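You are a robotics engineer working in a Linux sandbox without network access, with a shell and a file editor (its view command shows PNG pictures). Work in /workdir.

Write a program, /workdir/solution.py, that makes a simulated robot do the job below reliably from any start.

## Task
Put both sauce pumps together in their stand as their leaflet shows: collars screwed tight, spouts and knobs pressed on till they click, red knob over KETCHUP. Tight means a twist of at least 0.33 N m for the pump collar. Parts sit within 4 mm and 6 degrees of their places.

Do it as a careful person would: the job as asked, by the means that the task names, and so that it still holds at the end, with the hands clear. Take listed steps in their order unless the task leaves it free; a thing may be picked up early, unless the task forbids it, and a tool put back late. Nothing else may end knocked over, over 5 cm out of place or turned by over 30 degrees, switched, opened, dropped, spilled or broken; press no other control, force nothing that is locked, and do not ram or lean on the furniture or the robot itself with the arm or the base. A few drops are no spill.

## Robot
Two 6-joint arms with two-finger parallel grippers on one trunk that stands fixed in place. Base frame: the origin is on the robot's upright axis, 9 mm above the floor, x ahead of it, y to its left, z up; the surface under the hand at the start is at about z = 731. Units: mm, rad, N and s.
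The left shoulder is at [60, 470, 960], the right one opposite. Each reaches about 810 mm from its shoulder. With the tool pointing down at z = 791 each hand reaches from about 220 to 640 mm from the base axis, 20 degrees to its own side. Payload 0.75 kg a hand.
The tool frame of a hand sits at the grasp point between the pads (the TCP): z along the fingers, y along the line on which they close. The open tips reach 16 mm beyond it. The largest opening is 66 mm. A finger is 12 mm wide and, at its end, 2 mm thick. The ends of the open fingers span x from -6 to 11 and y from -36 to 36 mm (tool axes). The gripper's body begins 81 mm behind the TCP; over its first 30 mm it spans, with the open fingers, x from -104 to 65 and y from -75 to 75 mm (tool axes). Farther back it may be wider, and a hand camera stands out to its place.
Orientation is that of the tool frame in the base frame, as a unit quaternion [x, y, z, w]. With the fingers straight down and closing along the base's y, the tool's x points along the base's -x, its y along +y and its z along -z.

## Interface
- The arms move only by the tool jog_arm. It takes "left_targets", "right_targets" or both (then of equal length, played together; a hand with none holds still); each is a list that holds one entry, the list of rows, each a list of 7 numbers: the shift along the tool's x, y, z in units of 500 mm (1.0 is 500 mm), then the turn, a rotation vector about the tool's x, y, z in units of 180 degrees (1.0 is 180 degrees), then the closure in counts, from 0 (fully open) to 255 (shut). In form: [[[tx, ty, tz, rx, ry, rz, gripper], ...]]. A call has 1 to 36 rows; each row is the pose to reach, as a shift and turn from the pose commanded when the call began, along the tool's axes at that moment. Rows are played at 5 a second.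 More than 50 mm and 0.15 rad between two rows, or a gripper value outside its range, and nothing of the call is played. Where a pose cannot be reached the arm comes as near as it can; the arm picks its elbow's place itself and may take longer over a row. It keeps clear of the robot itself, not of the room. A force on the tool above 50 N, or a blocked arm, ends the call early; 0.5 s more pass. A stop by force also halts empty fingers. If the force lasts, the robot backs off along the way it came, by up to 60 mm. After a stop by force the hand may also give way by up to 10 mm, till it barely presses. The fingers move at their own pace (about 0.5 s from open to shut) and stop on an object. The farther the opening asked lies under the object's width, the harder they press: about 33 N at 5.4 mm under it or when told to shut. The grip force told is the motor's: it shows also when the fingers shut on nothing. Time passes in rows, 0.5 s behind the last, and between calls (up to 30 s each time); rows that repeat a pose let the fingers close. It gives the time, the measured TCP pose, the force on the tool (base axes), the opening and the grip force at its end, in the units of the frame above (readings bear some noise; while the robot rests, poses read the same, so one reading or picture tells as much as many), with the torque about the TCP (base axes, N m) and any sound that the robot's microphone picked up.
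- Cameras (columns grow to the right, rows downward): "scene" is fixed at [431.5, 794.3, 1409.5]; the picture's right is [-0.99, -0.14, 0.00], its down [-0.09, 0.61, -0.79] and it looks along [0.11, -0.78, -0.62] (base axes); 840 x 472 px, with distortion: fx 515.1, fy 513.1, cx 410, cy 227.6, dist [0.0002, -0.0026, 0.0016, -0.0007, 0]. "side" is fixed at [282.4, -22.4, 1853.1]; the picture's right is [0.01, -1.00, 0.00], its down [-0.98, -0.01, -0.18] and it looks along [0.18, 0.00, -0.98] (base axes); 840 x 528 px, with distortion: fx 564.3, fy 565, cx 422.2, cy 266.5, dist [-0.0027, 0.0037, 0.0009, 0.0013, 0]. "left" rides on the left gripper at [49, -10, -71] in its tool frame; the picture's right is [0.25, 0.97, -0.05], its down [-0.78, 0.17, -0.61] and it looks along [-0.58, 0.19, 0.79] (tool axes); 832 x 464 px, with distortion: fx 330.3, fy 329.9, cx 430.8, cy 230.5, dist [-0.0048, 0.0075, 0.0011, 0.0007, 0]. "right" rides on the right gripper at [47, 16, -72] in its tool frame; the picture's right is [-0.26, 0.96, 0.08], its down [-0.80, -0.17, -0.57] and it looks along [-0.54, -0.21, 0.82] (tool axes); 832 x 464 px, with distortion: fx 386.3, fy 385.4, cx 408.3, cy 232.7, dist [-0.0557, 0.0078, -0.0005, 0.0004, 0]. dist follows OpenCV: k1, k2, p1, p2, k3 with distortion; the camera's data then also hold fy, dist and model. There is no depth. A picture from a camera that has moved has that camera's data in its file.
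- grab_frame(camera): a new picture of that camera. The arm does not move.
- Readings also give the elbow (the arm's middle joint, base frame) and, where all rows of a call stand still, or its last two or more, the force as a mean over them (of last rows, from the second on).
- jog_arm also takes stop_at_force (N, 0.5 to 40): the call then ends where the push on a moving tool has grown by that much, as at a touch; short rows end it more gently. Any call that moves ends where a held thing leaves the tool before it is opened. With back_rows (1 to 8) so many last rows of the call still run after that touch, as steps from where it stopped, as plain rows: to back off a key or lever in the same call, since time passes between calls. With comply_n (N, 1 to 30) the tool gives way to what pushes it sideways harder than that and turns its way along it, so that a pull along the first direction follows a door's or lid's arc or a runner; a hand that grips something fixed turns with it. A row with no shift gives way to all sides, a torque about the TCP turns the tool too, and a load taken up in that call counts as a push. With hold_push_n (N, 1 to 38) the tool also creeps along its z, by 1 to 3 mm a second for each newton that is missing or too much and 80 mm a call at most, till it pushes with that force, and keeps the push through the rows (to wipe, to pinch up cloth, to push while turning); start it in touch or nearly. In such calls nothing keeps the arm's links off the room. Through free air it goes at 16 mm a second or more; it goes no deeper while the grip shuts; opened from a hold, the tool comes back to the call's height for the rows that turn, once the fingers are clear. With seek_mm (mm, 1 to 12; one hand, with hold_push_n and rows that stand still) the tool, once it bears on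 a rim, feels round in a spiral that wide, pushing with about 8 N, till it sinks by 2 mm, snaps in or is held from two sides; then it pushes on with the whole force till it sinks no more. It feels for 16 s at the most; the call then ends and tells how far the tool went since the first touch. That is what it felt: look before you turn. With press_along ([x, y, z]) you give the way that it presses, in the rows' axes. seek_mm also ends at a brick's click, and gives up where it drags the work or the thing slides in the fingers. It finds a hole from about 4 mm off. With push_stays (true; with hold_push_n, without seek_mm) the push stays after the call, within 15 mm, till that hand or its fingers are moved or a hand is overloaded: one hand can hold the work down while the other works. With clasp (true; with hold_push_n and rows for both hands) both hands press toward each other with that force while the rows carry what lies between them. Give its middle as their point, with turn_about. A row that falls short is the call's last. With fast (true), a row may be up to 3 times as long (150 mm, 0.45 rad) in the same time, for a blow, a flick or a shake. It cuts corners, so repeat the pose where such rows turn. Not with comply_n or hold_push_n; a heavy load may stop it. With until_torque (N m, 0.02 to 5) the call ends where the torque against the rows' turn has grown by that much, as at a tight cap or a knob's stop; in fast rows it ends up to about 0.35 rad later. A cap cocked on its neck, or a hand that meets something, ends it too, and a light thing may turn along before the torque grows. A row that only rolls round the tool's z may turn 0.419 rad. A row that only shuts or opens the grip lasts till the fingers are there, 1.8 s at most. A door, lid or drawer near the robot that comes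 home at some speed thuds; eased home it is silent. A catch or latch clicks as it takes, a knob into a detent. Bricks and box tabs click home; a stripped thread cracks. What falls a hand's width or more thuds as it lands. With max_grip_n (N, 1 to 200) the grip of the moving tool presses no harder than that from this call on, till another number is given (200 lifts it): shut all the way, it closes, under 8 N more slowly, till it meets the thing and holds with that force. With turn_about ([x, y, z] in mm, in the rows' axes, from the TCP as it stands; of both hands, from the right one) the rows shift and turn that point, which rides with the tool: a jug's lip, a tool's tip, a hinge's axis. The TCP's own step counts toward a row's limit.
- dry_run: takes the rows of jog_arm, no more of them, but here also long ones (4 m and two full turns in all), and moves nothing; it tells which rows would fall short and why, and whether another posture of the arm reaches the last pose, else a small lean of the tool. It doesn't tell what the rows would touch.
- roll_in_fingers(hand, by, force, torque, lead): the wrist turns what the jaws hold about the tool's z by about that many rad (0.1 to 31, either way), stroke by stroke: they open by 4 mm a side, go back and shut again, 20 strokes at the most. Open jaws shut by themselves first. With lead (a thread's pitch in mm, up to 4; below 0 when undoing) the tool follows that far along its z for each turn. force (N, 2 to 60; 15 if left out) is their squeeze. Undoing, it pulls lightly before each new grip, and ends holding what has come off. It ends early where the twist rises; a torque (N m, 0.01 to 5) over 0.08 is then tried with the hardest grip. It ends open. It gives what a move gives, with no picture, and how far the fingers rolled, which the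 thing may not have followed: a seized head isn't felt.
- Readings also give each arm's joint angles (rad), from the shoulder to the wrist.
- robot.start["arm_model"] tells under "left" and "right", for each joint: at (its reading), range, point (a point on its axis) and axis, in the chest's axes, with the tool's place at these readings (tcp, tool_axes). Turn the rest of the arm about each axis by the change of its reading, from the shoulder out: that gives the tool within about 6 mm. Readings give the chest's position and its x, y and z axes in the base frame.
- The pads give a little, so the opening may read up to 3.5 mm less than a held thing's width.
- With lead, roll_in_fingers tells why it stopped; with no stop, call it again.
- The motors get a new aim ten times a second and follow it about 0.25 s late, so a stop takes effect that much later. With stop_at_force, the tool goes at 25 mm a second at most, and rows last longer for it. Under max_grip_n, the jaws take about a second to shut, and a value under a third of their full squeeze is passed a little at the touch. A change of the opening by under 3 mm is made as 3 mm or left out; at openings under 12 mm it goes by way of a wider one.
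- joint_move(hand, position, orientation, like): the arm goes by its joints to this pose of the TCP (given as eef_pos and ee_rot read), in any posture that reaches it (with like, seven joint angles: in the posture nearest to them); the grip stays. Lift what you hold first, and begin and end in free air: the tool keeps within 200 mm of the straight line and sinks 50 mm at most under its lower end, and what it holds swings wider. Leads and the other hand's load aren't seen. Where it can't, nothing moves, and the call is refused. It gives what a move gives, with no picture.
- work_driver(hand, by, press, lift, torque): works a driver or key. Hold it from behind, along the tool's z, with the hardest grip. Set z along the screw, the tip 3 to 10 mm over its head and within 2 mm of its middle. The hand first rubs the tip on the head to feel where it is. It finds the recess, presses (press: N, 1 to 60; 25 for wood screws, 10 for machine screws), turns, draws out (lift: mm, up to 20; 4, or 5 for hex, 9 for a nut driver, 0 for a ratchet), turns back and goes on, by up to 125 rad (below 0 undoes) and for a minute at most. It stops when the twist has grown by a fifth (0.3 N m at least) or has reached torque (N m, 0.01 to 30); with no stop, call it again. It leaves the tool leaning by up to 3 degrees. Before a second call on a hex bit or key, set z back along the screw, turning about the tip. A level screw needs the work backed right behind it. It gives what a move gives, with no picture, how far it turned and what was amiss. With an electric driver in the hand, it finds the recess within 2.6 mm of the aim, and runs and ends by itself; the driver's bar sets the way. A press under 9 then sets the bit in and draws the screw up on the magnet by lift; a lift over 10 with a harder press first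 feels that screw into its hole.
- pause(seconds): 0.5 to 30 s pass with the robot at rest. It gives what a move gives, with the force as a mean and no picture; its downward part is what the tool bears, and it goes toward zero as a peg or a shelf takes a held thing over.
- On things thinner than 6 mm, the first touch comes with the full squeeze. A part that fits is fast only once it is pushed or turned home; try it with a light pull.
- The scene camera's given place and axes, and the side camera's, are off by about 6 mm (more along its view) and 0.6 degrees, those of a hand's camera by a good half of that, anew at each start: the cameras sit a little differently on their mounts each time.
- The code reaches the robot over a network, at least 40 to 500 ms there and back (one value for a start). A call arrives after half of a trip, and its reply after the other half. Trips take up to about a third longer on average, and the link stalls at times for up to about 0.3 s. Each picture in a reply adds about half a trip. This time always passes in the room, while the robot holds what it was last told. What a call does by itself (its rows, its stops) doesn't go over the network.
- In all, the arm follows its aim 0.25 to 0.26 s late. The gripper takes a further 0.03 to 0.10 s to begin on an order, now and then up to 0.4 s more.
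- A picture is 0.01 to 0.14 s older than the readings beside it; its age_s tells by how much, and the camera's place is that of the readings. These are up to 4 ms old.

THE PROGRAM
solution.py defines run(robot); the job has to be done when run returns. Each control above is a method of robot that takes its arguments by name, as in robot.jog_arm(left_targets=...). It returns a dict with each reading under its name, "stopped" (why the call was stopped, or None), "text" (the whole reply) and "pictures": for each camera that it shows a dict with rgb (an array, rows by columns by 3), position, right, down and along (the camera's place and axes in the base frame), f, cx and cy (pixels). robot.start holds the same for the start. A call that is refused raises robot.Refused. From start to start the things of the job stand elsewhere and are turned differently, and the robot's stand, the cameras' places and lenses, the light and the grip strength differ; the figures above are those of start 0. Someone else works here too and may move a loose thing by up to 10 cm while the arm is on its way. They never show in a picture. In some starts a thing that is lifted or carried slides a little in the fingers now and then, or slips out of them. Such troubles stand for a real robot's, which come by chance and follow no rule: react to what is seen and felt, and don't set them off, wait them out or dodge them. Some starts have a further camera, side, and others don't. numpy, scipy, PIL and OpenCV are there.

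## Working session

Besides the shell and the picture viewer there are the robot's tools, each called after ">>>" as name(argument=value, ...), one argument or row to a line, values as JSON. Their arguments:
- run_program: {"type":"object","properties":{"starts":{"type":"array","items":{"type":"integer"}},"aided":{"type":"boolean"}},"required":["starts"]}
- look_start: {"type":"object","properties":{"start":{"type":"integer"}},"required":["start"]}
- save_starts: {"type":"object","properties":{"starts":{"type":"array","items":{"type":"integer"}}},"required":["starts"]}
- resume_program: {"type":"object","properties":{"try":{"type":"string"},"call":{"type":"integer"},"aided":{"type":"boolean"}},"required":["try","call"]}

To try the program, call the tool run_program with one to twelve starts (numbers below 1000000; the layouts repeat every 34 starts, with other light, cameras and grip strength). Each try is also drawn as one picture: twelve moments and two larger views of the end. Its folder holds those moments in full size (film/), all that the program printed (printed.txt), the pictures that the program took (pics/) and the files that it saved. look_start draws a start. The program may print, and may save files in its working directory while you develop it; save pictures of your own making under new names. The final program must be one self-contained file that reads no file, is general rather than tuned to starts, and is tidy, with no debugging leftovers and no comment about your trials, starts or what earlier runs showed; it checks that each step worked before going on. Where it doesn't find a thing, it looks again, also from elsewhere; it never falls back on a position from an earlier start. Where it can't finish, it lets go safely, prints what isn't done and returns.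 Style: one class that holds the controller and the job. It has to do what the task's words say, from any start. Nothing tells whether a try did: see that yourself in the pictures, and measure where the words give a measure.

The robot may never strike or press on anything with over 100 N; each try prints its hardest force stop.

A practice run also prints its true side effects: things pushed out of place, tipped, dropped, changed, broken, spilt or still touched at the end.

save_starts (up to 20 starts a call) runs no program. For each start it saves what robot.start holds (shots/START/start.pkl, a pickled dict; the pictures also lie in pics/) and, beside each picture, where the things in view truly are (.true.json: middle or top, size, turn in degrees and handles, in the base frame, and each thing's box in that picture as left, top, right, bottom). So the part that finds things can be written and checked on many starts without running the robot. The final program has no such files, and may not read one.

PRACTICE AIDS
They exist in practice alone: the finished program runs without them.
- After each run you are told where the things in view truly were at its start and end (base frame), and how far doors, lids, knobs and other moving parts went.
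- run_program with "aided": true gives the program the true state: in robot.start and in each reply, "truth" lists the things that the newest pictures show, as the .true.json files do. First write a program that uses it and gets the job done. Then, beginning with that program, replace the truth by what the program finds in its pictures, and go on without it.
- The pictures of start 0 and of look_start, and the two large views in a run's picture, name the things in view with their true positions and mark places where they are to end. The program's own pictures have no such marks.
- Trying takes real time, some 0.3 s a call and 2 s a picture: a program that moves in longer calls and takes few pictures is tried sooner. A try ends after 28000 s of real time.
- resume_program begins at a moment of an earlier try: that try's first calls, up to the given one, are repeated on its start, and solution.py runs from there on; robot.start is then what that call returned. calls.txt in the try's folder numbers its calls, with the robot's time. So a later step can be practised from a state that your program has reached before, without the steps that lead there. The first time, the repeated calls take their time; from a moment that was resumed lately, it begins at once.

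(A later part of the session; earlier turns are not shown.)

```bash
cd /workdir && cat code/a_geom.py code/d_parts.py
```

```text
"""Puts two sauce pumps together in their stand with a two-armed robot.

A small convolutional net names the piece of a part that each pixel shows. Meshes of the parts are fitted to
these maps, which gives the poses of the parts, of what is in the hands and of the hands themselves.
Lengths are in mm, angles in rad, and poses are 4 x 4 matrices.
"""
import base64
import io
import itertools
import lzma
from types import SimpleNamespace as Record

import cv2
import numpy as np
from scipy.spatial.transform import Rotation

# ---------------------------------------------------------------------------------------------------- poses

X, Y, Z = np.eye(3)
DEG = np.pi / 180


def norm(v):
    return np.linalg.norm(v, axis=-1)


def unit(v):
    return np.asarray(v, float) / (norm(v)[..., None] + 1e-12)


def turn(vector):
    """Rotation matrices from rotation vectors."""
    vector = np.array(vector, float)
    return Rotation.from_rotvec(vector.reshape(-1, 3)).as_matrix().reshape(vector.shape + (3,))


def turn_vector(R):
    """Rotation vectors from rotation matrices or poses."""
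    return Rotation.from_matrix(R[..., :3, :3].reshape(-1, 3, 3).copy()).as_rotvec().reshape(R.shape[:-2] + (3,))


def skew(v):
    return np.array([[0, -v[2], v[1]], [v[2], 0, -v[0]], [-v[1], v[0], 0]])


def about(axis, angle):
    """Rotation matrices about a unit axis."""
    K, angle = skew(axis), np.asarray(angle, float)[..., None, None]
    return np.eye(3) + np.sin(angle) * K + (1 - np.cos(angle)) * (K @ K)


def angle_between(a, b):
    return np.arccos(np.clip((unit(a) * unit(b)).sum(-1), -1, 1))


def aligning(a, b):
    """The shortest rotation that takes direction a to direction b."""
    return turn(unit(np.cross(a, b) + 1e-7 * Y) * angle_between(a, b))


def pose(R=np.eye(3), at=(0, 0, 0)):
    T = np.zeros(np.broadcast_shapes(np.shape(R)[:-2], np.shape(at)[:-1]) + (4, 4))
    T[..., :3, :3], T[..., :3, 3], T[..., 3, 3] = R, at, 1
    return T


def inverse(T):
    R = np.swapaxes(T[..., :3, :3], -1, -2)
    return pose(R, -(R @ T[..., :3, 3:])[..., 0])


def apply(T, points):
    """Points taken through a pose or a stack of poses."""
    points = np.asarray(points, float)
    moved = points @ np.swapaxes(T[..., :3, :3], -1, -2)
    return moved + (T[..., None, :3, 3] if points.ndim > 1 else T[..., :3, 3])


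def shifted(T, by):
    return pose(at=by) @ T


def swung(T, R, pivot):
    return pose(R, pivot - R @ pivot) @ T


def scaled(T, scale):
    return T * [scale, scale, scale, 1]


def stretched(T, scale):
    return pose(T[..., :3, :3], T[..., :3, 3] * scale)


def nudged(T, step):
    """The pose turned about its own origin by step[:3] and shifted by step[3:]."""
    return pose(turn(step[..., :3]) @ T[..., :3, :3], T[..., :3, 3] + step[..., 3:])


def gap(A, B):
    """The step that nudges A to B."""
    R = B[..., :3, :3] @ np.swapaxes(A[..., :3, :3], -1, -2)
    return np.concatenate([turn_vector(R), B[..., :3, 3] - A[..., :3, 3]], -1)


def span(A, B, lever=200):
    """How far apart two poses are, with the turn counted at a lever."""
    step = gap(A, B)
    return np.maximum(lever * norm(step[..., :3]), norm(step[..., 3:]))


def heading(T):
    """The turn about z that comes nearest to a rotation."""
    return np.arctan2(T[..., 1, 0] - T[..., 0, 1], T[..., 0, 0] + T[..., 1, 1])


# --------------------------------------------------------------------------------------------------- shapes

LABELS = ("room mat holder robot rim wall well tray ketchup mustard pan pan_in grate grate_side jar jar_in lid "
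          "lid_under neck neck_in socket socket_in barrel flange bore ball spring spring_end rod piston collar "
          "collar_top collar_in knob knob_top stem tube hub plug").split()
L = Record(**{name: number for number, name in enumerate(LABELS)})


def loft(rings, labels):
    """Vertices, faces and face labels of the skin over a row of closed rings."""
    rings = np.asarray(rings, float)
    count, n, _ = rings.shape
    a = np.arange((count - 1) * n)
    b = a - a % n + (a + 1) % n
    faces = np.r_[np.c_[a, b, b + n], np.c_[a, b + n, a + n]]
    return rings.reshape(-1, 3), faces, np.tile(np.repeat(np.broadcast_to(labels, count - 1), n), 2)


def lathe(profile, labels, at=(0, 0), half=(0, 0), n=28):
    """A profile of (radius, z) swept round a rectangle of the given half sizes; radius None is its middle."""
    angle = (np.arange(n) + .5) * 2 * np.pi / n
    out = np.c_[np.cos(angle), np.sin(angle)] / (np.cos(np.pi / n) if half[0] else np.sinc(1 / n) ** 2)
    rings = [np.c_[(0 * out if r is None else np.sign(out) * half + out * r) + at, np.full(n, z)] for r, z in profile]
    return loft(rings, labels)


def box(x0, x1, y0, y1, z0, z1, labels):
    return lathe([(None, z0), (0, z0), (0, z1), (None, z1)], labels, ((x0 + x1) / 2, (y0 + y1) / 2),
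                 ((x1 - x0) / 2, (y1 - y0) / 2), 4)


def pipe(path, radius, label, n=14):
    """A closed pipe along a path of (x, z)."""
    path = np.insert(np.array(path, float), 1, 0, axis=1)
    along = unit(np.diff(path, axis=0))
    across = np.cross(Y, unit(np.r_[along[:1], along[1:] + along[:-1], along[-1:]]))
    angle = np.arange(n)[:, None] * 2 * np.pi / n
    rings = path[:, None] + radius * (across[:, None] * np.cos(angle) + Y * np.sin(angle))
    return loft(np.r_[0 * rings[:1] + path[0], rings, 0 * rings[:1] + path[-1]], label)


def mesh(*pieces):
    """Joins pieces and lists the edges that may show as an outline or as a border between two labels."""
    sizes = [len(piece[0]) for piece in pieces]
    starts = np.cumsum([0] + sizes[:-1])
    V = np.concatenate([piece[0] for piece in pieces])
    _, first, same = np.unique(np.c_[V.round(3), np.repeat(starts, sizes)], True, True, axis=0)
    F = first[same.ravel()][np.concatenate([piece[1] + start for piece, start in zip(pieces, starts)])]
    N = np.cross(V[F[:, 1]] - V[F[:, 0]], V[F[:, 2]] - V[F[:, 0]])
    real = norm(N) > 1e-6
    F, N, labels = F[real], unit(N[real]), np.concatenate([piece[2] for piece in pieces])[real]
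    ends = np.sort(np.r_[F[:, :2], F[:, 1:], F[:, ::2]], axis=1)
    key = ends @ [len(V), 1]
    one, other = np.unique(key, True)[1], len(key) - 1 - np.unique(key[::-1], True)[1]
    E = np.c_[ends[one], one % len(F), other % len(F)]
    border = (labels[E[:, 2]] != labels[E[:, 3]]) | (one == other)
    keep = border | ((N[E[:, 2]] * N[E[:, 3]]).sum(1) < .99999)
    middle = (V.min(0) + V.max(0)) / 2
    return Record(V=V, F=F, N=N, D=(N * V[F[:, 0]]).sum(1), labels=labels, E=E[keep], border=border[keep],
                  middle=middle, radius=norm(V - middle).max())


def stand_pieces():
    def ring(x, y0, y1, z):
        return [(x, max(y0, y1), z), (-x, max(y0, y1), z), (-x, min(y0, y1), z), (x, min(y0, y1), z)]

    pieces = [lathe([(0, 6), (0, 84.2)], L.wall, half=(59.4, 111.8), n=4), box(-124.6, 59.4, -111.8, 111.8, 0, 6, L.wall),
              lathe([(0, 6), (0, 10.8), (-2.9, 10.8), (-2.9, 6.1), (None, 6.1)], [L.wall] * 2 + [L.tray] * 2,
                    (TRAY_X, 0), (31.6, 107), 4)]
    for side, label in ((1, L.ketchup), (-1, L.mustard)):
        y = side * BAY_Y
        rings = [ring(59.4, 0, side * 111.8, 84.2), ring(52.3, y - 47.2, y + 47.2, 84.2),
                 ring(52.3, y - 47.2, y + 47.2, 6.1), ring(0, y, y, 6.1)]
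        pieces += [loft(rings, [L.rim, L.well, L.well]), box(-59.9, -59.4, y - 40.1, y + 40.1, 45.5, 75.9, label)]
    return pieces


def finger_pieces():
    """The finger on the tool's +y side, with its pad at y = 0."""
    def ring(points, y):
        x, z = np.array(points).T
        y = np.interp(z, [-64, -39.5, 16.7], y)
        return np.c_[x, y, z + .109 * y]

    edge = [(-1.8, 16.7), (8.3, 16.7), (18.9, -38.8), (25.5, -45.7), (26.5, -47.6), (29.3, -54.9), (28.3, -59.9),
            (23.1, -63.8), (-19, -61.7), (-25.1, -58.4), (-27.8, -52.2), (-25.3, -46.8), (-21.9, -39.8)]
    window = [(1.8, -1.4), (1.9, -1.4), (10.1, -43.6), (14.5, -48.2), (18.3, -52.3), (18.9, -53.2), (18.8, -54.7),
              (17.6, -55.9), (-18, -55.5), (-19.1, -55.3), (-18.4, -54.4), (-16.5, -49.7), (-13.7, -44.3)]
    pad, back = [8.9, 5.65, .16], [24.6, 24.65, 1.15]
    rings = [ring(window, back), ring(window, pad), ring(edge, pad), ring(edge, back), ring(window, back)]
    return [loft(rings, L.robot), box(-19.5, 19, 8.1, 25.7, -75.3, -61, L.robot)]


def holder_pieces(x, y, outer, inner, height):
    return [lathe([(outer, 0), (outer, height), (inner, height), (inner, 0)], L.holder, (x, y), n=20)]


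TRAY_X, BAY_Y, NECK_X, SOCKET_X = -93.2, 54, 18.1, -29.9
HOLDERS = [(x, side * y, outer, inner, height) for side in (1, -1) for x, y, outer, inner, height in (
    (-19.7, 175.2, 18, 15, 24), (-19.7, 240.3, 14.4, 11.5, 13.6), (-19.7, 305.3, 6.7, 0, 13.6),
    (-11.6, 375.5, 11, 5.7, 13.9), (-81.8, 325.4, 7.3, 4.7, 5))]
PIECES = {
    "mat": [lathe([(0, -8.2), (0, -1.5), (-1.5, 0), (None, 0)], L.mat, (-19.9, 0), (159.9, 410.2), 4)],
    "stand": stand_pieces(),
    **{f"holder{number}": holder_pieces(*holder) for number, holder in enumerate(HOLDERS)},
    "pan": [lathe([(None, 0), (3.5, 0), (4.5, 1), (5, 13.4), (4.4, 14), (2.2, 14), (2, 3), (None, 3)],
                  [L.pan] * 5 + [L.pan_in] * 2, half=(21.5, 95), n=16)],
    "grate": [box(-21.5, 21.5, -94.5, 94.5, 13.5, 16, [L.grate_side, L.grate_side, L.grate]),
              box(-21.5, -19, -94.5, 94.5, 0, 13.5, L.grate_side), box(19, 21.5, -94.5, 94.5, 0, 13.5, L.grate_side)],
    "jar": [lathe([(None, 0), (5.6, 0), (6.6, 1), (7, 91.4), (6.4, 92), (4.6, 92), (4.2, 3), (None, 3)],
                  [L.jar] * 5 + [L.jar_in] * 2, half=(43, 38), n=20)],
    "lid": [box(-52, 52, -47, 47, 6, 8.1, [L.lid_under, L.lid, L.lid]),
            lathe([(-2, 6), (-2, 0), (0, 0), (0, 6)], L.lid_under, half=(45.5, 40.5), n=4),
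            lathe([(18, 8.1), (18, 12.8), (18.9, 13.8), (18.9, 22.5), (18.2, 24.6), (14.3, 24.6), (14.3, 8.2),
                   (None, 8.2)], [L.neck] * 5 + [L.neck_in] * 2, (NECK_X, 0)),
            lathe([(10.4, 8.1), (10.4, 22.5), (6, 22.5), (6, 8.2), (None, 8.2)], [L.socket] * 2 + [L.socket_in] * 2,
                  (SOCKET_X, 0), n=20)],
    "barrel": [lathe([(None, 0), (11.5, 0), (13.7, 3), (13.7, 85), (17.5, 85), (17.5, 95), (12, 95), (12, 6), (None, 6)],
                     [L.barrel] * 3 + [L.flange] * 3 + [L.bore] * 2)],
    "ball": [lathe([(8.06 * np.sin(a), 8 - 8.06 * np.cos(a)) for a in np.linspace(0, np.pi, 11)], L.ball, n=20)],
    "spring": [lathe([(None, .5), (9.7, .5), (9.7, 49.5), (None, 49.5)], [L.spring_end, L.spring, L.spring_end], n=20)],
    "plunger": [lathe([(None, 0), (7.8, 0), (10.3, 2.5), (10.3, 13), (5.9, 13), (5.9, 71.5), (4.5, 73), (None, 73)],
                      [L.piston] * 4 + [L.rod] * 3, n=20)],
    "collar": [lathe([(20.5, 0), (23.9, 0), (24.4, 3), (24.4, 23), (22.1, 26.5), (6.8, 26.5), (6.8, 23), (20.5, 23),
                      (20.5, 0)], [L.collar] * 4 + [L.collar_top] + [L.collar_in] * 3)],
    "knob": [lathe([(None, 0), (13.9, 0), (13.9, 14), (21, 15), (21, 27), (18.1, 30), (None, 30)],
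                   [L.stem] * 2 + [L.knob] * 2 + [L.knob_top] * 2)],
    "spout": [lathe([(None, 0), (3.5, 0), (4.6, 1.5), (4.6, 14.3), (8.5, 14.3), (8.5, 33), (None, 33)],
                    [L.plug] * 3 + [L.hub] * 3, n=20),
              pipe([(0, 33), (0, 42.3), (-.6, 46.7), (-2.5, 49.8), (-5.7, 51.7), (-10, 52.3), (-50.6, 52.3), (-55, 51.6),
                    (-58.5, 49.6), (-60.9, 46.4), (-62.2, 42), (-63.4, 33.7)], 4.65, L.tube)],
    "finger": finger_pieces(),
    "leaflets": [box(0, 2, -470, 470, 0, 305, L.room)],
}
MESHES = {name: mesh(*pieces) for name, pieces in PIECES.items()}
FIXED = ["stand", "mat"] + [f"holder{number}" for number in range(len(HOLDERS))]


def facing(shape, M):
    return shape.N @ np.linalg.solve(M[:3, :3], -M[:3, 3]) > shape.D


def cast(items, rays):
    """Depth, label and item number of what each ray (x, y, 1) hits first; an item is (mesh, pose in the camera)."""
    depth, label, owner = np.full(len(rays), 1e4), np.zeros(len(rays), int), np.full(len(rays), -1)
    directions, rays = unit(rays), rays.astype("f")
    for number, (shape, M) in enumerate(items):
        middle = apply(M, shape.middle)
        outside = middle @ middle - shape.radius ** 2 * 1.1
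        near = np.flatnonzero(directions @ middle > (np.sqrt(outside) if outside > 0 else -1e9))
        if not len(near):
            continue
        front = facing(shape, M)
        if not front.any():
            continue
        corners = apply(M, shape.V)[shape.F[front]]
        planes = np.cross(corners, corners[:, [1, 2, 0]])
        planes = (planes / ((planes[:, 0] * corners[:, 2]).sum(1)[:, None, None] - 1e-9)).astype("f")
        a, b, c = (rays[near] @ planes[:, k].T for k in range(3))
        closeness = (a + b + c) * (np.minimum(np.minimum(a, b), c) >= 0)
        face = closeness.argmax(1)
        distance = 1 / np.maximum(closeness[np.arange(len(near)), face], 1e-5)
        hit = distance < depth[near]
        depth[near[hit]], label[near[hit]], owner[near[hit]] = distance[hit], shape.labels[front][face[hit]], number
    return depth, label, owner


def outline(items, focal, spacing=5, which=None):
    """Visible points on the borders between labels, every few pixels, with the labels inside and outside."""
    found = [np.zeros((0, 6))]
    for number in range(len(items)) if which is None else which:
        shape, M = items[number]
        a, b = facing(shape, M)[shape.E[:, 2:].T]
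        A, B = apply(M, shape.V)[shape.E[(a != b) | (a & shape.border), :2].T]
        ahead = np.maximum(A[:, 2], B[:, 2]) > 15
        if not ahead.any():
            continue
        A, B = A[ahead], B[ahead]
        cut = A + (B - A) * (15 - A[:, 2:]) / (B[:, 2:] - A[:, 2:] + 1e-9)
        A, B = np.where(A[:, 2:] < 15, cut, A), np.where(B[:, 2:] < 15, cut, B)
        run = B[:, :2] / B[:, 2:] - A[:, :2] / A[:, 2:]
        ends = np.r_[0, np.cumsum(norm(run) + 1e-9)]
        step = np.clip(ends[-1] / 60, 1.5 / focal, spacing / focal)
        marks = np.arange(step / 2, ends[-1], step)
        i = np.searchsorted(ends, marks) - 1
        t = ((marks - ends[i]) / np.diff(ends)[i])[:, None]
        P = A[i] + (B[i] - A[i]) * t * A[i, 2:] / (t * A[i, 2:] + (1 - t) * B[i, 2:])
        rows = np.c_[P, unit(run)[i, ::-1] * [1, -1], np.full(len(i), number)]
        found.append(rows[(np.abs(P[:, :2] / P[:, 2:]) * focal < (450, 290)).all(1)])
    found = np.concatenate(found)
    P, normal, item = found[:, :3], found[:, 3:5], found[:, 5].astype(int)
    rays, aside = P / P[:, 2:], np.c_[normal, 0 * item] * .8 / focal
    depth, label, owner = (values.reshape(2, -1) for values in cast(items, np.r_[rays - aside, rays + aside]))
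    seen = (depth.max(0) > P[:, 2] * (1 - 2.8 / focal)) & (owner == item).any(0) & (label[0] != label[1])
    flip = owner[0] != item
    normal, label = np.where(flip[:, None], -normal, normal), np.where(flip, label[::-1], label)
    return Record(P=P[seen], normal=normal[seen], item=item[seen], inside=label[0, seen], outside=label[1, seen])


# ------------------------------------------------------------------------------------------------ the parts

TABLE_Z, ROUND = -8.2, 24


def solid(z0, z1, outer=0, inner=-9999, at=(0, 0), half=(0, 0)):
    """What lies between two heights and between two distances from a rectangle."""
    return Record(at=np.array([*at, (z0 + z1) / 2], "f"), half=np.array([*half, (z1 - z0) / 2], "f"),
                  inner=inner, outer=outer)


def distance_to(body, points):
    def corner(a, b):
        return np.hypot(np.maximum(a, 0), np.maximum(b, 0)) + np.minimum(np.maximum(a, b), 0)

    x, y, z = (np.abs(points[..., k] - body.at[k]) - body.half[k] for k in range(3))
    radius = corner(x, y)
    return corner(np.maximum(radius - body.outer, body.inner - radius), z)


SOLIDS = {
    "stand": [solid(0, 84.2, half=(59.4, 111.8)), solid(0, 10.8, 0, -2.9, (TRAY_X, 0), (31.6, 107)),
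              solid(0, 6, at=(-32.6, 0), half=(92, 111.8))]
             + [solid(0, height, outer, at=(x, y)) for x, y, outer, _, height in HOLDERS],
    "mat": [solid(-99, -1.5, at=(-19.9, 0), half=(159.9, 410.2)), solid(-999, TABLE_Z - 1.5, half=(999, 999))],
    "leaflets": [solid(0, 315, at=(95, 0), half=(105, 480))],
    "platform": [solid(0, 838, half=(205, 720))],
    "pan": [solid(0, 14, 5, 2.1, half=(21.5, 95)), solid(0, 3, 4, half=(21.5, 95))],
    "grate": [solid(0, 16, half=(21.5, 94.5))],
    "jar": [solid(0, 92, 7, 4.4, half=(43, 38)), solid(0, 3, 6, half=(43, 38))],
    "lid": [solid(0, 8.1, half=(52, 47)), solid(8, 24.6, 18.9, at=(NECK_X, 0)), solid(8, 22.5, 10.4, at=(SOCKET_X, 0))],
    "barrel": [solid(0, 85, 13.7), solid(85, 95, 17.5, 12)],
    "ball": [solid(0, 16, 7.5)],
    "spring": [solid(0, 50, 10)],
    "plunger": [solid(0, 13, 10.3), solid(13, 73, 5.9)],
    "collar": [solid(0, 26.5, 24.4)],
    "knob": [solid(0, 15, 13.9), solid(15, 30, 21)],
    "spout": [solid(14.3, 33, 8.5), solid(0, 52, 4.65), solid(47.6, 57, 4.65, at=(-30, 0), half=(26, 0)),
              solid(33.7, 50, 4.65, at=(-62, 0))],
}


def grips(point, width, azimuths=(0,), tilts=range(-170, 181, 10), banks=(0,), beyond=8, lowest=-99, cost=0, play=9):
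    """Grips that pinch a part at a point, with the tips so far beyond it but not under a lowest height.

    Each is (pose of the tips in the part, width, opening on the way there, cost); the angles are in degrees.
    """
    found = []
    for azimuth, tilt, bank in itertools.product(azimuths, tilts, banks):
        T = pose(tool_axes(azimuth * DEG, tilt * DEG, bank * DEG), point) @ pose(at=beyond * Z)
        rise = max(lowest - T[2, 3] + 5 * abs(T[2, 0]), 0)
        for extra, more in ((play, 0), (.6 * play, .8))[:1 + (play > 6)]:
            found.append((shifted(T, rise * Z), width, min(width + 2 * extra, WIDE_OPEN), cost + more))
    return found


def part_kind(name, host, seat, mouth, drop, turns, ups, holds):
    """What is known of a kind of part.

    It belongs at a seat in its host. On the way down it first meets the assembly at the height of its mouth
    above that seat, and it is let go at the height of its drop. It looks the same so many times in a turn about
    z, and it can rest with any of the ups pointing up.
    """
    shape, random = MESHES[name], np.random.default_rng(0)
    likes = pose(about(Z, np.arange(turns) * 2 * np.pi / turns))
    flips = {"ball": np.arange(0, 71, 10), "spring": np.array([0, 180])}.get(name, np.zeros(1))
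    likes = (likes[:, None] @ swung(np.eye(4), about(Y, -flips * DEG), shape.middle)).reshape(-1, 4, 4)
    rests = [pose(R, -(R @ shape.middle) * [1, 1, 0] - (shape.V @ R[2]).min() * Z)
             for R in (aligning(np.array(up, float), Z) for up in ups)]
    corners = shape.V[shape.F]
    area = norm(np.cross(corners[:, 1] - corners[:, 0], corners[:, 2] - corners[:, 0]))
    share = area / np.bincount(shape.labels, area)[shape.labels] ** .7
    face = np.searchsorted(np.cumsum(share), (np.arange(96) + .5) / 96 * share.sum())
    dots = (corners[face] * random.dirichlet([1, 1, 1], 96)[..., None]).sum(1)
    cloud = (corners[:, None] * random.dirichlet([.4] * 3, (len(corners), 24))[..., None]).sum(2).reshape(-1, 3)
    cloud = cloud[np.unique((cloud / (3 + shape.radius / 6)).round(), True, axis=0)[1]]
    poses, widths, openings, costs = (np.array(column) for column in zip(*holds))
    return Record(name=name, host=host, seat=np.array(seat, float), mouth=mouth, drop=drop, turns=turns, likes=likes,
                  bays=(0,) if name in ("pan", "grate") else (1, -1), rests=np.array(rests), shape=shape,
                  labels=np.unique(shape.labels), dots=dots,
                  faces=face, cloud=cloud, grips=poses, widths=widths, openings=openings, costs=costs)


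LEANS, AROUND = range(-70, 71, 5), range(0, 360, 15)
KINDS = {kind.name: kind for kind in (
    part_kind("pan", "stand", (TRAY_X, 0, 6.1), 4.7, 1, 2, [Z, -Z],
              sum((grips((-25.1, y, 10), 2.8, (90, 270), LEANS, lowest=5.5, cost=abs(y) / 15, play=5)
                   for y in (-40, -20, 0, 20, 40)), grips((0, 98.6, 10), 2.8, (0, 180), LEANS, lowest=5.5, cost=6, play=5))),
    part_kind("grate", "pan", (0, 0, 3.1), 11, 6, 2, [Z, -Z],
              sum((grips((0, y, 13), 43, (90, 270), LEANS, lowest=8, cost=abs(y) / 10, play=5) for y in (-40, -20, 0, 20, 40)), [])),
    part_kind("jar", "stand", (0, BAY_Y, 6.1), 78.1, 0, 2, [Z, X, Y],
              grips((48.8, 0, 87), 2.4, (90, 270), LEANS, lowest=80.5, play=6)
              + grips((0, 43.8, 87), 2.4, (0, 180), LEANS, lowest=80.5, play=6)),
    part_kind("lid", "jar", (0, 0, 86), 6, 0, 1, [Z],
              grips((NECK_X, 0, 19), 37.4, AROUND, range(-40, 61, 10), beyond=7, lowest=10.5)),
    part_kind("barrel", "lid", (NECK_X, 0, -60.4), 85, 7, ROUND, [Z, (1, 0, .046), -Z],
              grips((0, 0, 90), 35, beyond=9, lowest=81)),
    part_kind("ball", "barrel", (0, 0, 5), 93, 93, ROUND, [Z],
              grips((0, 0, 8), 16, tilts=(0,), beyond=5.5)),
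    part_kind("spring", "barrel", (0, 0, 18.3), 76.7, 50, ROUND, [Z, X],
              grips((0, 0, 41), 20, beyond=7.5)),
    part_kind("plunger", "barrel", (0, 0, 68.3), 26.7, 1, ROUND, [Z, (1, 0, -.075)],
              grips((0, 0, 58), 11.8, beyond=9) + grips((0, 0, 50), 11.8, beyond=5.5, cost=1)),
    part_kind("collar", "lid", (NECK_X, 0, 11.7), 69, 6, ROUND, [Z, X, -Z],
              grips((0, 0, 15), 48.6, beyond=8)),
    part_kind("knob", "plunger", (0, 0, 60), 13, 8, ROUND, [Z, X, -Z, (.9, 0, .43)],
              grips((0, 0, 21), 42, beyond=8)),
    part_kind("spout", "lid", (SOCKET_X, 0, 8.2), 14.3, 5, 1, [(.08, 1, 0), (.08, -1, 0), Z],
              grips((0, 0, 26), 17, AROUND, range(-90, 91, 10), beyond=6.5)),
)}


def nearest_like(kind, W, like, scale=1):
    """Of the poses in which a part looks as at W, the one that is turned most like another."""
    if kind.name == "ball":
        return shifted(like, apply(W - like, kind.shape.middle * scale))
    poses = W @ stretched(kind.likes, scale)
    W = poses[(poses[:, :3, :3] * like[:3, :3]).sum((1, 2)).argmax()]
    return W @ pose(about(Z, heading(inverse(W) @ like))) if kind.turns == ROUND else W


def backed(T, by):
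    """A tool pose drawn back, half along the fingers and half upward."""
    return shifted(T, unit(Z - T[..., :3, 2]) * by)
```

```bash
cd /workdir && cat code/b_sight.py code/c_arms.py
```

```text
# ------------------------------------------------------------------------------------------------- pictures

CHANNELS = (32, 48, 64, 64, 64)
COLOUR_MIX = np.array([[1.4, 8, 0], [1.4, -8, -8], [1.4, 0, 8]], "f")
BEYOND = 255


def load_net():
    """The net's layers as (weights, bias); the weights are stored as whole steps."""
    shapes = [(48, 32), (288, 32)]
    for a, b in zip(CHANNELS, CHANNELS[1:]):
        shapes += [(4 * a, b), (9 * b, b), (9 * b, b)]
    for a, b in zip(CHANNELS[::-1], CHANNELS[-2::-1]):
        shapes += [(a, b), (9 * b, b)]
    data, layers = io.BytesIO(lzma.decompress(base64.b85decode("".join(WEIGHTS.split())))), []
    for rows, columns in shapes + [(32, len(LABELS))]:
        step, bias = np.frombuffer(data.read(4 * columns), "<f2").astype("f").reshape(2, -1)
        layers.append((np.frombuffer(data.read(rows * columns), "i1").reshape(rows, columns) * step, bias))
    return layers


def segment(net, rgb):
    """The label of each pixel of an upright picture."""
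    layers = iter(net)

    def relu(x):
        return np.maximum(x, 0)

    def mix(x):
        weights, bias = next(layers)
        return (x.reshape(-1, len(weights)) @ weights + bias).reshape(*x.shape[:2], -1)

    def convolve(x):
        (weights, bias), (h, w, c) = next(layers), x.shape
        flat, y = np.pad(x, ((1, 2), (1, 1), (0, 0))).reshape(-1, c), np.tile(bias, (h * (w + 2), 1))
        for k, tap in enumerate(weights.reshape(9, c, -1)):
            y += flat[k // 3 * (w + 2) + k % 3:][:len(y)] @ tap
        return y.reshape(h, w + 2, -1)[:, :w]

    height, width = rgb.shape[:2]
    x = np.pad(rgb, ((0, -height % 32), (0, -width % 32), (0, 0)), "edge").astype("f")
    x = np.pad((np.sqrt(x / 255) - .62) @ COLOUR_MIX, ((1, 1), (1, 1), (0, 0)))
    x, finer = relu(convolve(relu(mix(np.lib.stride_tricks.sliding_window_view(x, (4, 4, 3))[::2, ::2])))), []
    for _ in CHANNELS[1:]:
        finer.append(x)
        x = relu(mix(x.reshape(x.shape[0] // 2, 2, x.shape[1] // 2, -1).swapaxes(1, 2)))
        x = relu(x + convolve(relu(convolve(x))))
    while finer:
        x = relu(finer.pop() + cv2.resize(mix(relu(x)), None, fx=2, fy=2))
        x = x + convolve(x)
    return cv2.resize(mix(x), None, fx=2, fy=2).argmax(2)[:height, :width].astype("u1")


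def camera_pose(picture):
    axes = np.transpose([picture["right"], picture["down"], picture["along"]])
    return pose(turn(turn_vector(axes)), picture["position"])


def develop(net, picture):
    """A view: the picture as a pinhole camera would take it, with its labels."""
    rgb, focal, cx, cy = np.ascontiguousarray(picture["rgb"], "u1"), picture["f"], picture["cx"], picture["cy"]
    real, ideal = (np.array([[focal, 0, cx], [0, fy, cy], [0, 0, 1]]) for fy in (picture.get("fy", focal), focal))
    distortion = np.array(picture.get("dist", np.zeros(5)), float)
    maps = cv2.initUndistortRectifyMap(real, distortion, None, ideal, rgb.shape[1::-1], cv2.CV_32FC1)
    rgb = cv2.remap(rgb, *maps, cv2.INTER_CUBIC, borderMode=cv2.BORDER_REPLICATE)
    quarters = round(np.arctan2(picture["right"][2], -picture["down"][2]) / (90 * DEG))
    labels = np.rot90(segment(net, np.rot90(rgb, quarters)), -quarters)
    labels = np.pad(np.where(labels == L.mustard, L.ketchup, labels)[3:-3, 3:-3], 3, constant_values=BEYOND)
    return Record(rgb=rgb, labels=labels, focal=focal, centre=np.array([cx, cy]), camera=None)


def labels_at(view, points):
    """The labels at points (x, y) of the plane one unit before the camera."""
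    column, row = np.moveaxis((points * view.focal + view.centre + .5).astype(int), -1, 0)
    return view.labels[row.clip(0, view.labels.shape[0] - 1), column.clip(0, view.labels.shape[1] - 1)]


def rays_through(view, rows, columns):
    return np.c_[(np.c_[columns, rows] - view.centre) / view.focal, np.ones(len(rows))]


def edge_offsets(view, edge, reach):
    """By how many pixels the borders in a view lie outside an outline, and how far each can be trusted."""
    steps, each = reach[:, None] * np.linspace(-1, 1, 42), np.arange(len(reach))
    points = (edge.P[:, :2] / edge.P[:, 2:])[:, None] + edge.normal[:, None] * steps[..., None] / view.focal
    found = labels_at(view, points)
    beyond = labels_at(view, points[:, 1:] + edge.normal[:, None] * 1.5 / view.focal)
    inside = found == edge.inside[:, None]
    expected = (found[:, 1:] == edge.outside[:, None]) | (beyond == edge.outside[:, None])
    likely = expected | (np.maximum(beyond, found[:, 1:]) <= L.holder) & (edge.inside[:, None] > L.holder)
    middles = (steps[:, 1:] + steps[:, :-1]) / 2
    doubt = np.where(inside[:, :-1] & ~inside[:, 1:] & likely, np.abs(middles) + ~expected * reach[:, None] / 2, np.inf)
    best = doubt.argmin(1)
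    trust = np.isfinite(doubt[each, best]) * np.where(expected[each, best], 1, .4)
    hidden = (found[:, 14:28] == BEYOND) | (found[:, 14:28] == L.robot) & (edge.inside[:, None] != L.robot)
    return middles[each, best], trust, hidden.any(1)


# ------------------------------------------------------------------------------------------------- the arms

HANDS = ("left", "right")
SIDE = {"left": 1, "right": -1}
UPPER_ARM, FOREARM, HAND, WIDE_OPEN = np.array([60., 0, 300]), 300, 199.7, 66
JOINT_LOW, JOINT_HIGH = np.array([-3, -1.78, .07, -3, -1.8, -3]), np.array([3, 1.19, 3, 3, 2.15, 3])
TIPS = np.array([3.2, 0, 16.7])
BENT = np.array([0, 0, 0, 0, 9, 0])
LEAST_MOVE = np.array([.035, .035, .05, .12, .08, .2]) * DEG
STIFFNESS = np.array([45, 265, 227, 25, 60, 12]) * 1000.
MIRROR = np.diag([1., -1, 1, 1])
DOWN = np.diag([-1., 1, -1])


def links(shoulder, q):
    """Poses of the upper arm, the forearm, the rolled forearm and the tool at joint angles q (..., 6)."""
    upper = pose(about(Z, q[..., 0]) @ about(Y, q[..., 1]), shoulder)
    fore = upper @ pose(about(Y, q[..., 2] - np.pi / 2), UPPER_ARM)
    rolled = fore @ pose(about(X, q[..., 3]), FOREARM * X)
    tool = rolled @ pose(about(Y, q[..., 4]) @ about(X, q[..., 5])) @ pose(about(Y, np.pi / 2), HAND * X)
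    return upper, fore, rolled, tool


def joints(shoulder, T, near=np.zeros(6)):
    """Joint angles for tool poses, and the angle by which they keep off their limits (below 0: out of reach)."""
    wrist = T[..., :3, 3] - HAND * T[..., :3, 2] - shoulder
    upper, lean = norm(UPPER_ARM), np.arctan2(UPPER_ARM[0], UPPER_ARM[2])
    stretch = (norm(wrist) ** 2 - upper ** 2 - FOREARM ** 2) / (2 * upper * FOREARM)
    bend = np.arccos(np.clip(stretch, -1, .99))
    swing = np.arctan2(wrist[..., 1], wrist[..., 0])
    pitch = (np.arctan2(norm(wrist[..., :2]), wrist[..., 2]) - lean
             - np.arctan2(FOREARM * np.sin(bend), upper + FOREARM * np.cos(bend)))
    M = about(Y, np.pi / 2 - pitch - bend - lean) @ about(Z, -swing) @ T[..., :3, :3] @ about(Y, -np.pi / 2)
    one, other = (np.stack([swing, pitch, bend + lean, np.arctan2(sign * M[..., 1, 0], -sign * M[..., 2, 0]),
                            sign * np.arccos(np.clip(M[..., 0, 0], -1, 1)),
                            np.arctan2(sign * M[..., 0, 1], sign * M[..., 0, 2])], -1) for sign in (1, -1))
    q = np.where((norm(one - near) < norm(other - near))[..., None], one, other)
    return q, np.minimum(np.minimum(q - JOINT_LOW, JOINT_HIGH - q).min(-1), 3 * (.975 - stretch))


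def joint_twists(shoulder, q):
    """Each joint's axis and the speed that it gives to the point at the origin, as columns."""
    upper, fore, rolled, tool = links(shoulder, q)
    axes = np.array([Z, upper[:3, 1], upper[:3, 1], fore[:3, 0], rolled[:3, 1], tool[:3, 2]])
    return np.r_[axes.T, np.cross([shoulder, shoulder, fore[:3, 3]] + [rolled[:3, 3]] * 3, axes).T]


def sag_and_play(q):
    """How far the joints hang beyond their aim by their weight, and how far friction holds them back."""
    upper, fore, rolled, tool = links(np.zeros(3), q)
    hand = .08 * tool[..., :3, 2]
    forearm = hand + .452 * fore[..., :3, 0]
    whole = forearm + .00261 * fore[..., :3, 3]
    load = np.stack([9.81 * (np.cross(Z, lever) * axis).sum(-1) for lever, axis in (
        (whole, Z), (whole, upper[..., :3, 1]), (forearm, upper[..., :3, 1]), (hand, fore[..., :3, 0]),
        (hand, rolled[..., :3, 1]), (hand, Z))], -1)
    return ((load * [0, .123, .11, 1.2, .5, 0] + [0, .1, 0, 0, 0, 0]) * DEG,
            (np.abs(load) * [0, .06, 0, 0, 0, 0] + [.24, .15, .37, .12, .1, .12]) * DEG)


def joint_line(stops, step=.025):
    """Joint angles every few steps on straight lines through some stops."""
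    stops = np.array(stops)
    way = np.r_[0, np.cumsum(norm(np.diff(stops, axis=0) * [1, 1, .7, .35, .35, .25]) + 1e-9)]
    marks = np.linspace(0, way[-1], int(way[-1] / step) + 2)
    return np.transpose([np.interp(marks, way, angles) for angles in stops.T])


def eased(rows):
    """The shares of a way that a few more than so many rows cover, starting and ending slowly."""
    return (1 - np.cos(np.linspace(0, np.pi, int(rows + 2.7))[1:])) / 2


def tool_axes(azimuth, tilt, bank=0):
    """The tool leaning from straight down toward an azimuth, with the camera on its near side."""
    return about(Z, azimuth) @ about(X, bank) @ about(Y, -np.asarray(tilt, float)) @ DOWN


def balls_in(x0, x1, y0, y1, z0, z1, radius):
    """Balls (x, y, z, radius) that fill a box, with a little to spare."""
    rows = [np.linspace(a + radius, b - radius, max(round((b - a) / radius / 1.5), 1))
            for a, b in ((x0, x1), (y0, y1), (z0, z1))]
    return [(*centre, radius * 1.15 + 3) for centre in itertools.product(*rows)]


def finger_balls():
    found, levels = [], [-64, -50, -39.5, 16.7]
    for z in (16.7, 14, 11, 7.5, 3.5, -1, -6, -12, -19, -27, -36, -46, -56, -66):
        spare = max(10 - z, 0) / 25
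        x0, x1 = np.interp(z, levels, [-24, -27, -21.9, -1.8]), np.interp(z, levels, [26, 28, 19, 8.3])
        faces = np.interp(z, levels, [8.9, 7, 5.65, .16]), np.interp(z, levels, [24.6, 24.6, 24.6, 1.15])
        found += [(x, y, z + .109 * y, spare) for x in np.linspace(x0, x1, 3) for y in faces[z > 12:]]
    return np.array(found)


FINGER_BALLS = finger_balls()
PALM_BALLS = np.array(balls_in(-27, 27, -75, 75, -108, -80, 14) + balls_in(-104, -24, -23, 23, -145, -100, 20)
                      + balls_in(-30, 30, -32, 32, -230, -108, 27) + balls_in(27, 65, -24, 24, -111, -72, 10))


def hand_balls(opening):
    finger = FINGER_BALLS + [0, opening / 2, 0, 0]
    return np.r_[finger, finger @ MIRROR, PALM_BALLS]
```

```bash
cd /workdir && cat code/e_know.py
```

```text
# -------------------------------------------------------------------------------------------------- the job

SHOWS = .15
PASSING = (.2, .2, .2, .6, .6, .6)


class PumpAssembly:
    """Knows where things are, moves the arms and does the job.

    All that has a place is a frame in one tree: parts hang from the stand, from the part that they sit in or from a
    hand. One Kalman filter holds these frames, the common scale of the parts and the offsets of the joints.
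    A step that goes wrong raises RuntimeError and is tried again from what is then seen.
    """

    def __init__(self, robot):
        self.robot, self.net, self.random = robot, load_net(), np.random.default_rng(0)
        self.frames, self.parts, self.views, self.arms, self.cameras, self.seated = [], [], [], [], {}, {}
        self.offsets = np.r_[-.03, np.zeros(12)]
        self.P = np.diag(np.r_[.04, np.tile([.6, .5, .6, 1.7, 1.7, 4], 2) * DEG] ** 2)
        self.stand = self.add_frame(None, np.eye(4), (.03, .03, 5, 20, 20, 10), "stand")
        self.landmarks = [self.stand] + [self.add_frame(self.stand, np.eye(4), (0, 0, 0, .7, .7, 0), shape)
                                         for shape in FIXED[1:]]
        self.add_frame(self.stand, pose(about(Y, .52), (165, 0, 0)), shape="leaflets")
        for number, hand in enumerate(HANDS):
            self.arms.append(Record(hand=hand, shoulder=np.array([60., 470 * SIDE[hand], 960]), opening=WIDE_OPEN,
                                    slot=slice(1 + 6 * number, 7 + 6 * number), trim=np.zeros(6),
                                    parked=np.array([-.1 * SIDE[hand], -.45, 1.95, 0, 1.25, 0]), aim=None,
                                    in_step=False, held=None))
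        self.note(robot.start)
        for arm, other in zip(self.arms, self.arms[::-1]):
            arm.other, arm.last_seen = other, arm.reading
            arm.tool = self.add_frame(None, np.eye(4), PASSING, arm=arm)
            arm.fingers = [self.add_frame(arm.tool, np.eye(4), shape="finger") for _ in range(2)]
            arm.mount = inverse(arm.reading) @ camera_pose(robot.start["pictures"][arm.hand])
            self.cameras[arm.hand] = self.add_frame(arm.tool, arm.mount, (.35, .35, .35, 3, 3, 4))
        for name, picture in robot.start["pictures"].items():
            if name not in HANDS:
                self.cameras[name] = self.add_frame(None, camera_pose(picture), (.5, .5, .5, 7, 7, 7))

    # ------------------------------------------------------------------------------------- where things are

    @property
    def scale(self):
        return np.exp(self.offsets[0])

    def add_frame(self, parent, T, spread=None, shape=None, arm=None):
        frame = Record(parent=parent, T=T, shape=shape, arm=arm, slot=None, known=True, number=len(self.frames),
                       scales=shape not in (None, "finger"))
        self.frames.append(frame)
        if spread is not None:
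            frame.slot, self.P = slice(len(self.P), len(self.P) + 6), np.pad(self.P, (0, 6))
            self.loosen(frame, spread)
        return frame

    def loosen(self, frame, spread, keep=0.):
        """Makes a frame as unsure as the spread (degrees, mm) says, keeping a share of what was known."""
        self.P[frame.slot] *= keep
        self.P[:, frame.slot] *= keep
        root = np.diag(np.multiply(spread, [DEG] * 3 + [1] * 3))
        if frame.scales and frame.parent and frame.parent.arm:
            root[3:, :3] = skew(TIPS / 2 - frame.T[:3, 3]) @ root[:3, :3]
        self.P[frame.slot, frame.slot] += root @ root.T * (1 - keep ** 2)

    def size(self, frame):
        return self.scale if frame and frame.scales else 1

    def angles(self, arm):
        return arm.q + self.offsets[arm.slot]

    def base_of(self, frame):
        if frame.parent:
            return self.pose_of(frame.parent)
        return links(frame.arm.shoulder, self.angles(frame.arm))[3] if frame.arm else np.eye(4)

    def pose_of(self, frame):
        return self.base_of(frame) @ stretched(frame.T, self.size(frame.parent))

    def in_world(self, frame, T):
        return self.pose_of(frame) @ stretched(T, self.size(frame))

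    def in_frame(self, frame, W):
        return stretched(inverse(self.pose_of(frame)) @ W, 1 / self.size(frame))

    def hang(self, part, parent, spread):
        part.T, part.parent = self.in_frame(parent, self.pose_of(part)), parent
        self.loosen(part, spread)

    def twists(self, frame):
        """How a frame turns and shifts, about the origin, with each of the filter's unknowns."""
        J, base = self.twists(frame.parent) if frame.parent else np.zeros((6, len(self.P))), self.base_of(frame)
        R, shift = base[:3, :3], base[:3, :3] @ frame.T[:3, 3] * self.size(frame.parent)
        if frame.arm:
            J[:, frame.arm.slot] = joint_twists(frame.arm.shoulder, self.angles(frame.arm))
        if frame.parent and frame.parent.scales:
            J[3:, 0] += shift
        if frame.slot:
            J[:, frame.slot] = np.block([[R, 0 * R], [skew(base[:3, 3] + shift) @ R, R * self.size(frame.parent)]])
        return J

    def belief(self):
        return self.offsets, [frame.T for frame in self.frames], self.P.copy()

    def believe(self, belief, step=None):
        self.offsets, poses, self.P = belief[0], belief[1], belief[2].copy()
        for frame, T in zip(self.frames, poses):
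            frame.T = nudged(T, step[frame.slot]) if frame.slot and step is not None else T
        if step is not None:
            self.offsets = self.offsets + step[:len(self.offsets)]

    # ---------------------------------------------------------------------------------------------- looking

    def in_sight(self, view):
        """The frames that a view may show, and their meshes and poses in its camera."""
        to_camera, frames, items = inverse(self.pose_of(view.camera)), [], []
        for frame in self.frames:
            if frame.shape and frame.known and (view.camera.slot or not frame.parent or not frame.parent.arm):
                shape, M = MESHES[frame.shape], scaled(to_camera @ self.pose_of(frame), self.size(frame))
                middle = apply(M, shape.middle)
                if (np.abs(middle[:2]) < middle[2] * view.centre * 1.1 / view.focal + 1.7 * shape.radius).all():
                    frames.append(frame)
                    items.append((shape, M))
        return frames, items

    def fit(self, views, wanted, shaken=False):
        """Fits all that is unsure to the outlines of some frames; gives (points matched, points due) for each."""
        start, step, numbers = self.belief(), np.zeros(len(self.P)), {frame.number for frame in wanted}
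        if shaken:
            step = self.random.multivariate_normal(step, self.P, check_valid="ignore", method="eigh")
            self.believe(start, step)
        for cooling in .55 ** np.arange(12):
            H, g, widest, tally = np.zeros_like(self.P), np.zeros_like(step), 0, np.zeros((len(self.frames), 2))
            for view in views:
                frames, items = self.in_sight(view)
                which = [k for k, frame in enumerate(frames) if frame.number in numbers
                         and (frame.shape != "finger" or frame.parent is view.camera.parent)]
                edge, C = outline(items, view.focal, 9, which), self.pose_of(view.camera)
                slope = np.c_[edge.normal, -(edge.normal * edge.P[:, :2]).sum(1) / edge.P[:, 2]] @ C[:3, :3].T
                zoom = view.focal / edge.P[:, 2]
                rows = np.c_[np.cross(apply(C, edge.P), slope), slope] * zoom[:, None]
                spread, moves, camera = np.zeros(len(rows)), {}, self.twists(view.camera)
                for k in np.unique(edge.item):
                    A, own = self.twists(frames[k]) - camera, edge.item == k
                    A[3:, 0] -= C[:3, :3] @ items[k][1][:3, 3] * frames[k].scales
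                    spread[own], moves[k] = np.sqrt(np.abs((rows[own] @ (A @ self.P @ A.T) * rows[own]).sum(1))), A
                spread, grain = np.minimum(spread, 25) * cooling, np.hypot(.6, .2 * zoom)
                offset, trust, hidden = edge_offsets(view, edge, 2.5 * spread + 4 * grain)
                weight = trust / (1 + (offset / (1.5 * grain + 1.2 * spread)) ** 2) ** 2 / (grain ** 2 + spread ** 2 / 10)
                for k, A in moves.items():
                    own = edge.item == k
                    terms = np.c_[rows[own], offset[own], grain[own]]
                    S = terms.T @ (terms * weight[own, None]) * 25 / (25 + own.sum())
                    S -= np.outer(S[7], S[7]) / (S[7, 7] + 6)
                    H, g = H + A.T @ S[:6, :6] @ A, g + A.T @ S[:6, 6]
                    due = own & ~hidden
                    tally[frames[k].number] += (due & (trust > 0) & (np.abs(offset) < 2 * grain)).sum(), due.sum()
                    widest = max(widest, np.median(spread[own] / grain[own]))
            P = np.linalg.solve(np.eye(len(H)) + self.P @ H, self.P)
            step = P @ (g + H @ step)
            self.believe(start, step)
            if widest < .6 and cooling < 1:
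                break
        self.P = (P + P.T) / 2
        return tally

    def take_in(self, pictures):
        """Corrects what is known by new pictures, and notes which parts do not show where they should."""
        views = [develop(self.net, picture) for picture in pictures.values()]
        for view, name in zip(views, pictures):
            view.camera = self.cameras[name]
        wanted, fingers = self.landmarks + self.parts, []
        for arm in self.arms:
            if arm.hand in pictures:
                self.note_pose(arm, camera_pose(pictures[arm.hand]) @ inverse(arm.mount), arm.q)
            keep, arm.last_seen = np.exp(-span(arm.last_seen, arm.reading) / 150), arm.reading
            arm.tool.T = nudged(np.eye(4), gap(np.eye(4), arm.tool.T) * keep)
            self.loosen(arm.tool, PASSING, keep)
            for finger, side in zip(arm.fingers, (np.eye(4), MIRROR)):
                finger.T = side @ pose(at=Y * arm.width / 2)
            fingers += arm.fingers * (not self.parts)
        start, tries = self.belief(), []
        while len(tries) < (2 if self.parts else 12) and not any(found.quality > .62 for found in tries):
            matched, due = self.fit(views, wanted + fingers, bool(tries)).T
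            quality = sum(matched[frame.number] for frame in wanted) / (sum(due[frame.number] for frame in wanted) + 10)
            tries.append(Record(quality=quality, belief=self.belief(), matched=matched, due=due))
            self.believe(start)
        best = max(tries, key=lambda found: found.quality)
        for part in self.parts:
            part.fit = best.matched[part.number] / best.due[part.number] if best.due[part.number] >= 20 else None
        amiss = [part.number for part in self.parts if part.fit is not None and part.fit < .3]
        if amiss:
            self.fit(views, [frame for frame in wanted if frame.number not in amiss])
        elif best.quality > .4 or self.parts:
            self.believe(best.belief)
        else:
            return 0
        for view in views:
            view.camera = Record(parent=self.stand, T=self.in_frame(self.stand, self.pose_of(view.camera)), slot=None,
                                 arm=None)
        self.views = self.views[-11:] + views
        return best.quality

    def look(self, *cameras):
        """Takes pictures in; a loose part that does not show at its place is followed if it plainly shows nearby."""
        self.take_in({name: self.robot.grab_frame(camera=name)["pictures"][name] for name in cameras})
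        for part in self.parts:
            if part.parent is self.stand and part.bay is None and part.fit is not None and part.fit < .2:
                was = part.T
                if not (self.find(part, self.views[-len(cameras):]) > .45 and norm((part.T - was)[:3, 3]) < 150):
                    part.T, part.known, part.fit = was, True, 0
                    self.lay(part, 1.5)

    def ground(self, points):
        """The height of the mat or the table under points of the stand's frame."""
        return np.where((np.abs(points[..., :2] + (19.9, 0)) < (159.9, 410.2)).all(-1), 0, TABLE_Z)

    def guesses(self, kind, views):
        """Poses in the stand's frame for the best part of a kind among the pixels that no known part explains."""
        worth, sights, open_views = np.full(256, -.15), [np.zeros((0, 7))], []
        worth[[L.room, L.mat]], worth[[L.robot, BEYOND]], worth[kind.labels] = -1, 0, .6
        for view in views:
            rows, columns = np.nonzero(worth[view.labels] > 0)
            rays, labels, C = rays_through(view, rows, columns), view.labels.copy(), view.camera.T
            landing = apply(C, rays * -C[2, 3] / np.minimum(rays @ C[2, :3], -.01)[:, None])
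            swollen = swung(np.eye(4), np.eye(3) * (1 + 4 / kind.shape.radius), kind.shape.middle)
            taken = cast([(shape, M @ swollen) for shape, M in self.in_sight(view)[1] if shape is kind.shape], rays)[2] >= 0
            taken |= (np.abs(landing[:, :2] + (70, 0)) > (320, 620)).any(1)
            labels[rows[taken], columns[taken]] = BEYOND
            open_views.append(Record(**{**vars(view), "labels": labels}))
            sights.append(np.c_[0 * rays + C[:3, 3], rays @ C[:3, :3].T, labels[rows, columns]][~taken])
        sights = np.concatenate(sights)
        if len(sights) < 12:
            return []

        def score(poses):
            total = 0
            for view in open_views:
                M = inverse(view.camera.T) @ poses
                points = apply(M, kind.dots)
                found = labels_at(view, points[..., :2] / np.maximum(points[..., 2:], 1))
                front = inverse(M)[..., :3, 3] @ kind.shape.N[kind.faces].T > kind.shape.D[kind.faces]
                named = front & (found == kind.shape.labels[kind.faces])
                total = total + worth[found].mean(-1) + .6 * named.sum(-1) / (front.sum(-1) + 1)
            return total

        def climb(poses):
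            for size in .6 ** np.arange(7):
                steps = self.random.normal(0, size, (len(poses), 24, 6)) * (np.arange(24) > 0)[:, None]
                tries = nudged(poses[:, None] @ middle, steps * [.05, .05, .2, wide, wide, 2.5]) @ inverse(middle)
                scores = score(tries)
                poses, scores = tries[np.arange(len(poses)), scores.argmax(1)], scores.max(1)
                best = np.argsort(-scores)[:int(6 + 14 * size)]
                poses, scores = poses[best], scores[best]
            return poses, scores

        count, wide, middle = 1500, 1 + kind.shape.radius / 9, pose(at=kind.dots.mean(0))
        origin, ray, label = np.split(self.random.choice(sights, count), [3, 6], axis=1)
        poses = pose(about(Z, self.random.uniform(0, 2 * np.pi, count))) @ self.random.choice(kind.rests, count)
        dot = kind.dots[(self.random.random((count, len(kind.dots))) + (kind.shape.labels[kind.faces] == label)).argmax(1)]
        dot = (poses @ pose(at=dot))[:, :3, 3]
        fall = np.minimum(ray[:, 2:], -.02)
        level = np.where(np.arange(count) % 4, self.ground(origin + ray * (dot - origin)[:, 2:] / fall),
                         self.random.uniform(0, 125, count))
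        poses = shifted(poses, origin + ray * (level[:, None] + (dot - origin)[:, 2:]) / fall - dot)
        best = climb(poses[np.argsort(-score(poses) + .2 * (level > 0))[:12]])[0][0]
        poses = np.array([pose(about(Z, azimuth * DEG)) @ rest for rest in kind.rests for azimuth in range(
            0, 360 // kind.turns if abs(rest[2, 2]) > .99 else 360, 30)])
        lowest = apply(best, kind.shape.V)[:, 2].min()
        poses = shifted(poses, ((best - poses) @ middle)[:, :3, 3] * [1, 1, 0] + lowest * Z)
        poses, scores = climb(np.r_[poses, best[None]])
        found = []
        for T in poses[scores > max(.8 * scores[0], .45)]:
            if all(span(T @ middle, nearest_like(kind, other, T) @ middle, 25) > 8 for other in found):
                found.append(T)
        return found[:3]

    def find(self, part, views):
        """Seeks a part in some views; tells how well it fits there."""
        part.known, part.parent, tries = False, self.stand, [(0, part.T)]
        for T in self.guesses(part.kind, views):
            part.T, part.known = T, True
            self.loosen(part, (5, 5, 6, 3, 3, 2.5))
            matched, due = self.fit(views, [part])[part.number]
            if matched > .3 * (due + 15):
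                tries.append((matched / (due + 15), part.T))
        part.fit, part.T = max(tries, key=lambda found: found[0])
        part.known = part.fit > 0
        self.lay(part, 1.5)
        return part.fit

    def lay(self, part, slack):
        """Takes a loose part to rest flat on the ground if it nearly does."""
        kind, middle = part.kind, apply(part.T, part.kind.shape.middle)
        if kind.name == "ball":
            part.T = pose(at=middle - kind.shape.middle)
            return self.loosen(part, (0, 0, 0, slack, slack, 1))
        if kind.turns == ROUND:
            part.T = part.T @ pose(about(Z, np.arctan2(part.T[2, 1], part.T[2, 0])))
        flat = swung(part.T, aligning(part.T[:3, 2], Z * np.sign(part.T[2, 2] + 1e-9)), middle)
        air = apply(flat, kind.shape.V)[:, 2].min() - self.ground(middle)
        if span(flat, part.T, max(kind.shape.radius, 40)) < 3.5 and abs(air) < 3:
            part.T = shifted(flat, -air * Z)
            return self.loosen(part, (.3, .3, slack, slack, slack, .4))
        return self.loosen(part, (2.5, 2.5, 1.5 * slack, slack, slack, 1))

    def redness(self, frame, label, side=0):
        """How red the pixels with a label are on a frame, or on its one side."""
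        colours = [np.zeros((0, 3))]
        for view in self.views:
            rows, columns = np.nonzero(view.labels == label)
            rays, M = rays_through(view, rows, columns), inverse(self.in_frame(frame, self.pose_of(view.camera)))
            depth, _, owner = cast([(MESHES[frame.shape], M)], rays)
            colours.append(view.rgb[rows, columns][(owner == 0) & (apply(inverse(M), rays * depth[:, None])[:, 1] * side >= 0)])
        red, green, _ = np.concatenate(colours).T
        return np.median((red - green) / (red + green + 1)) if len(red) else 0
```

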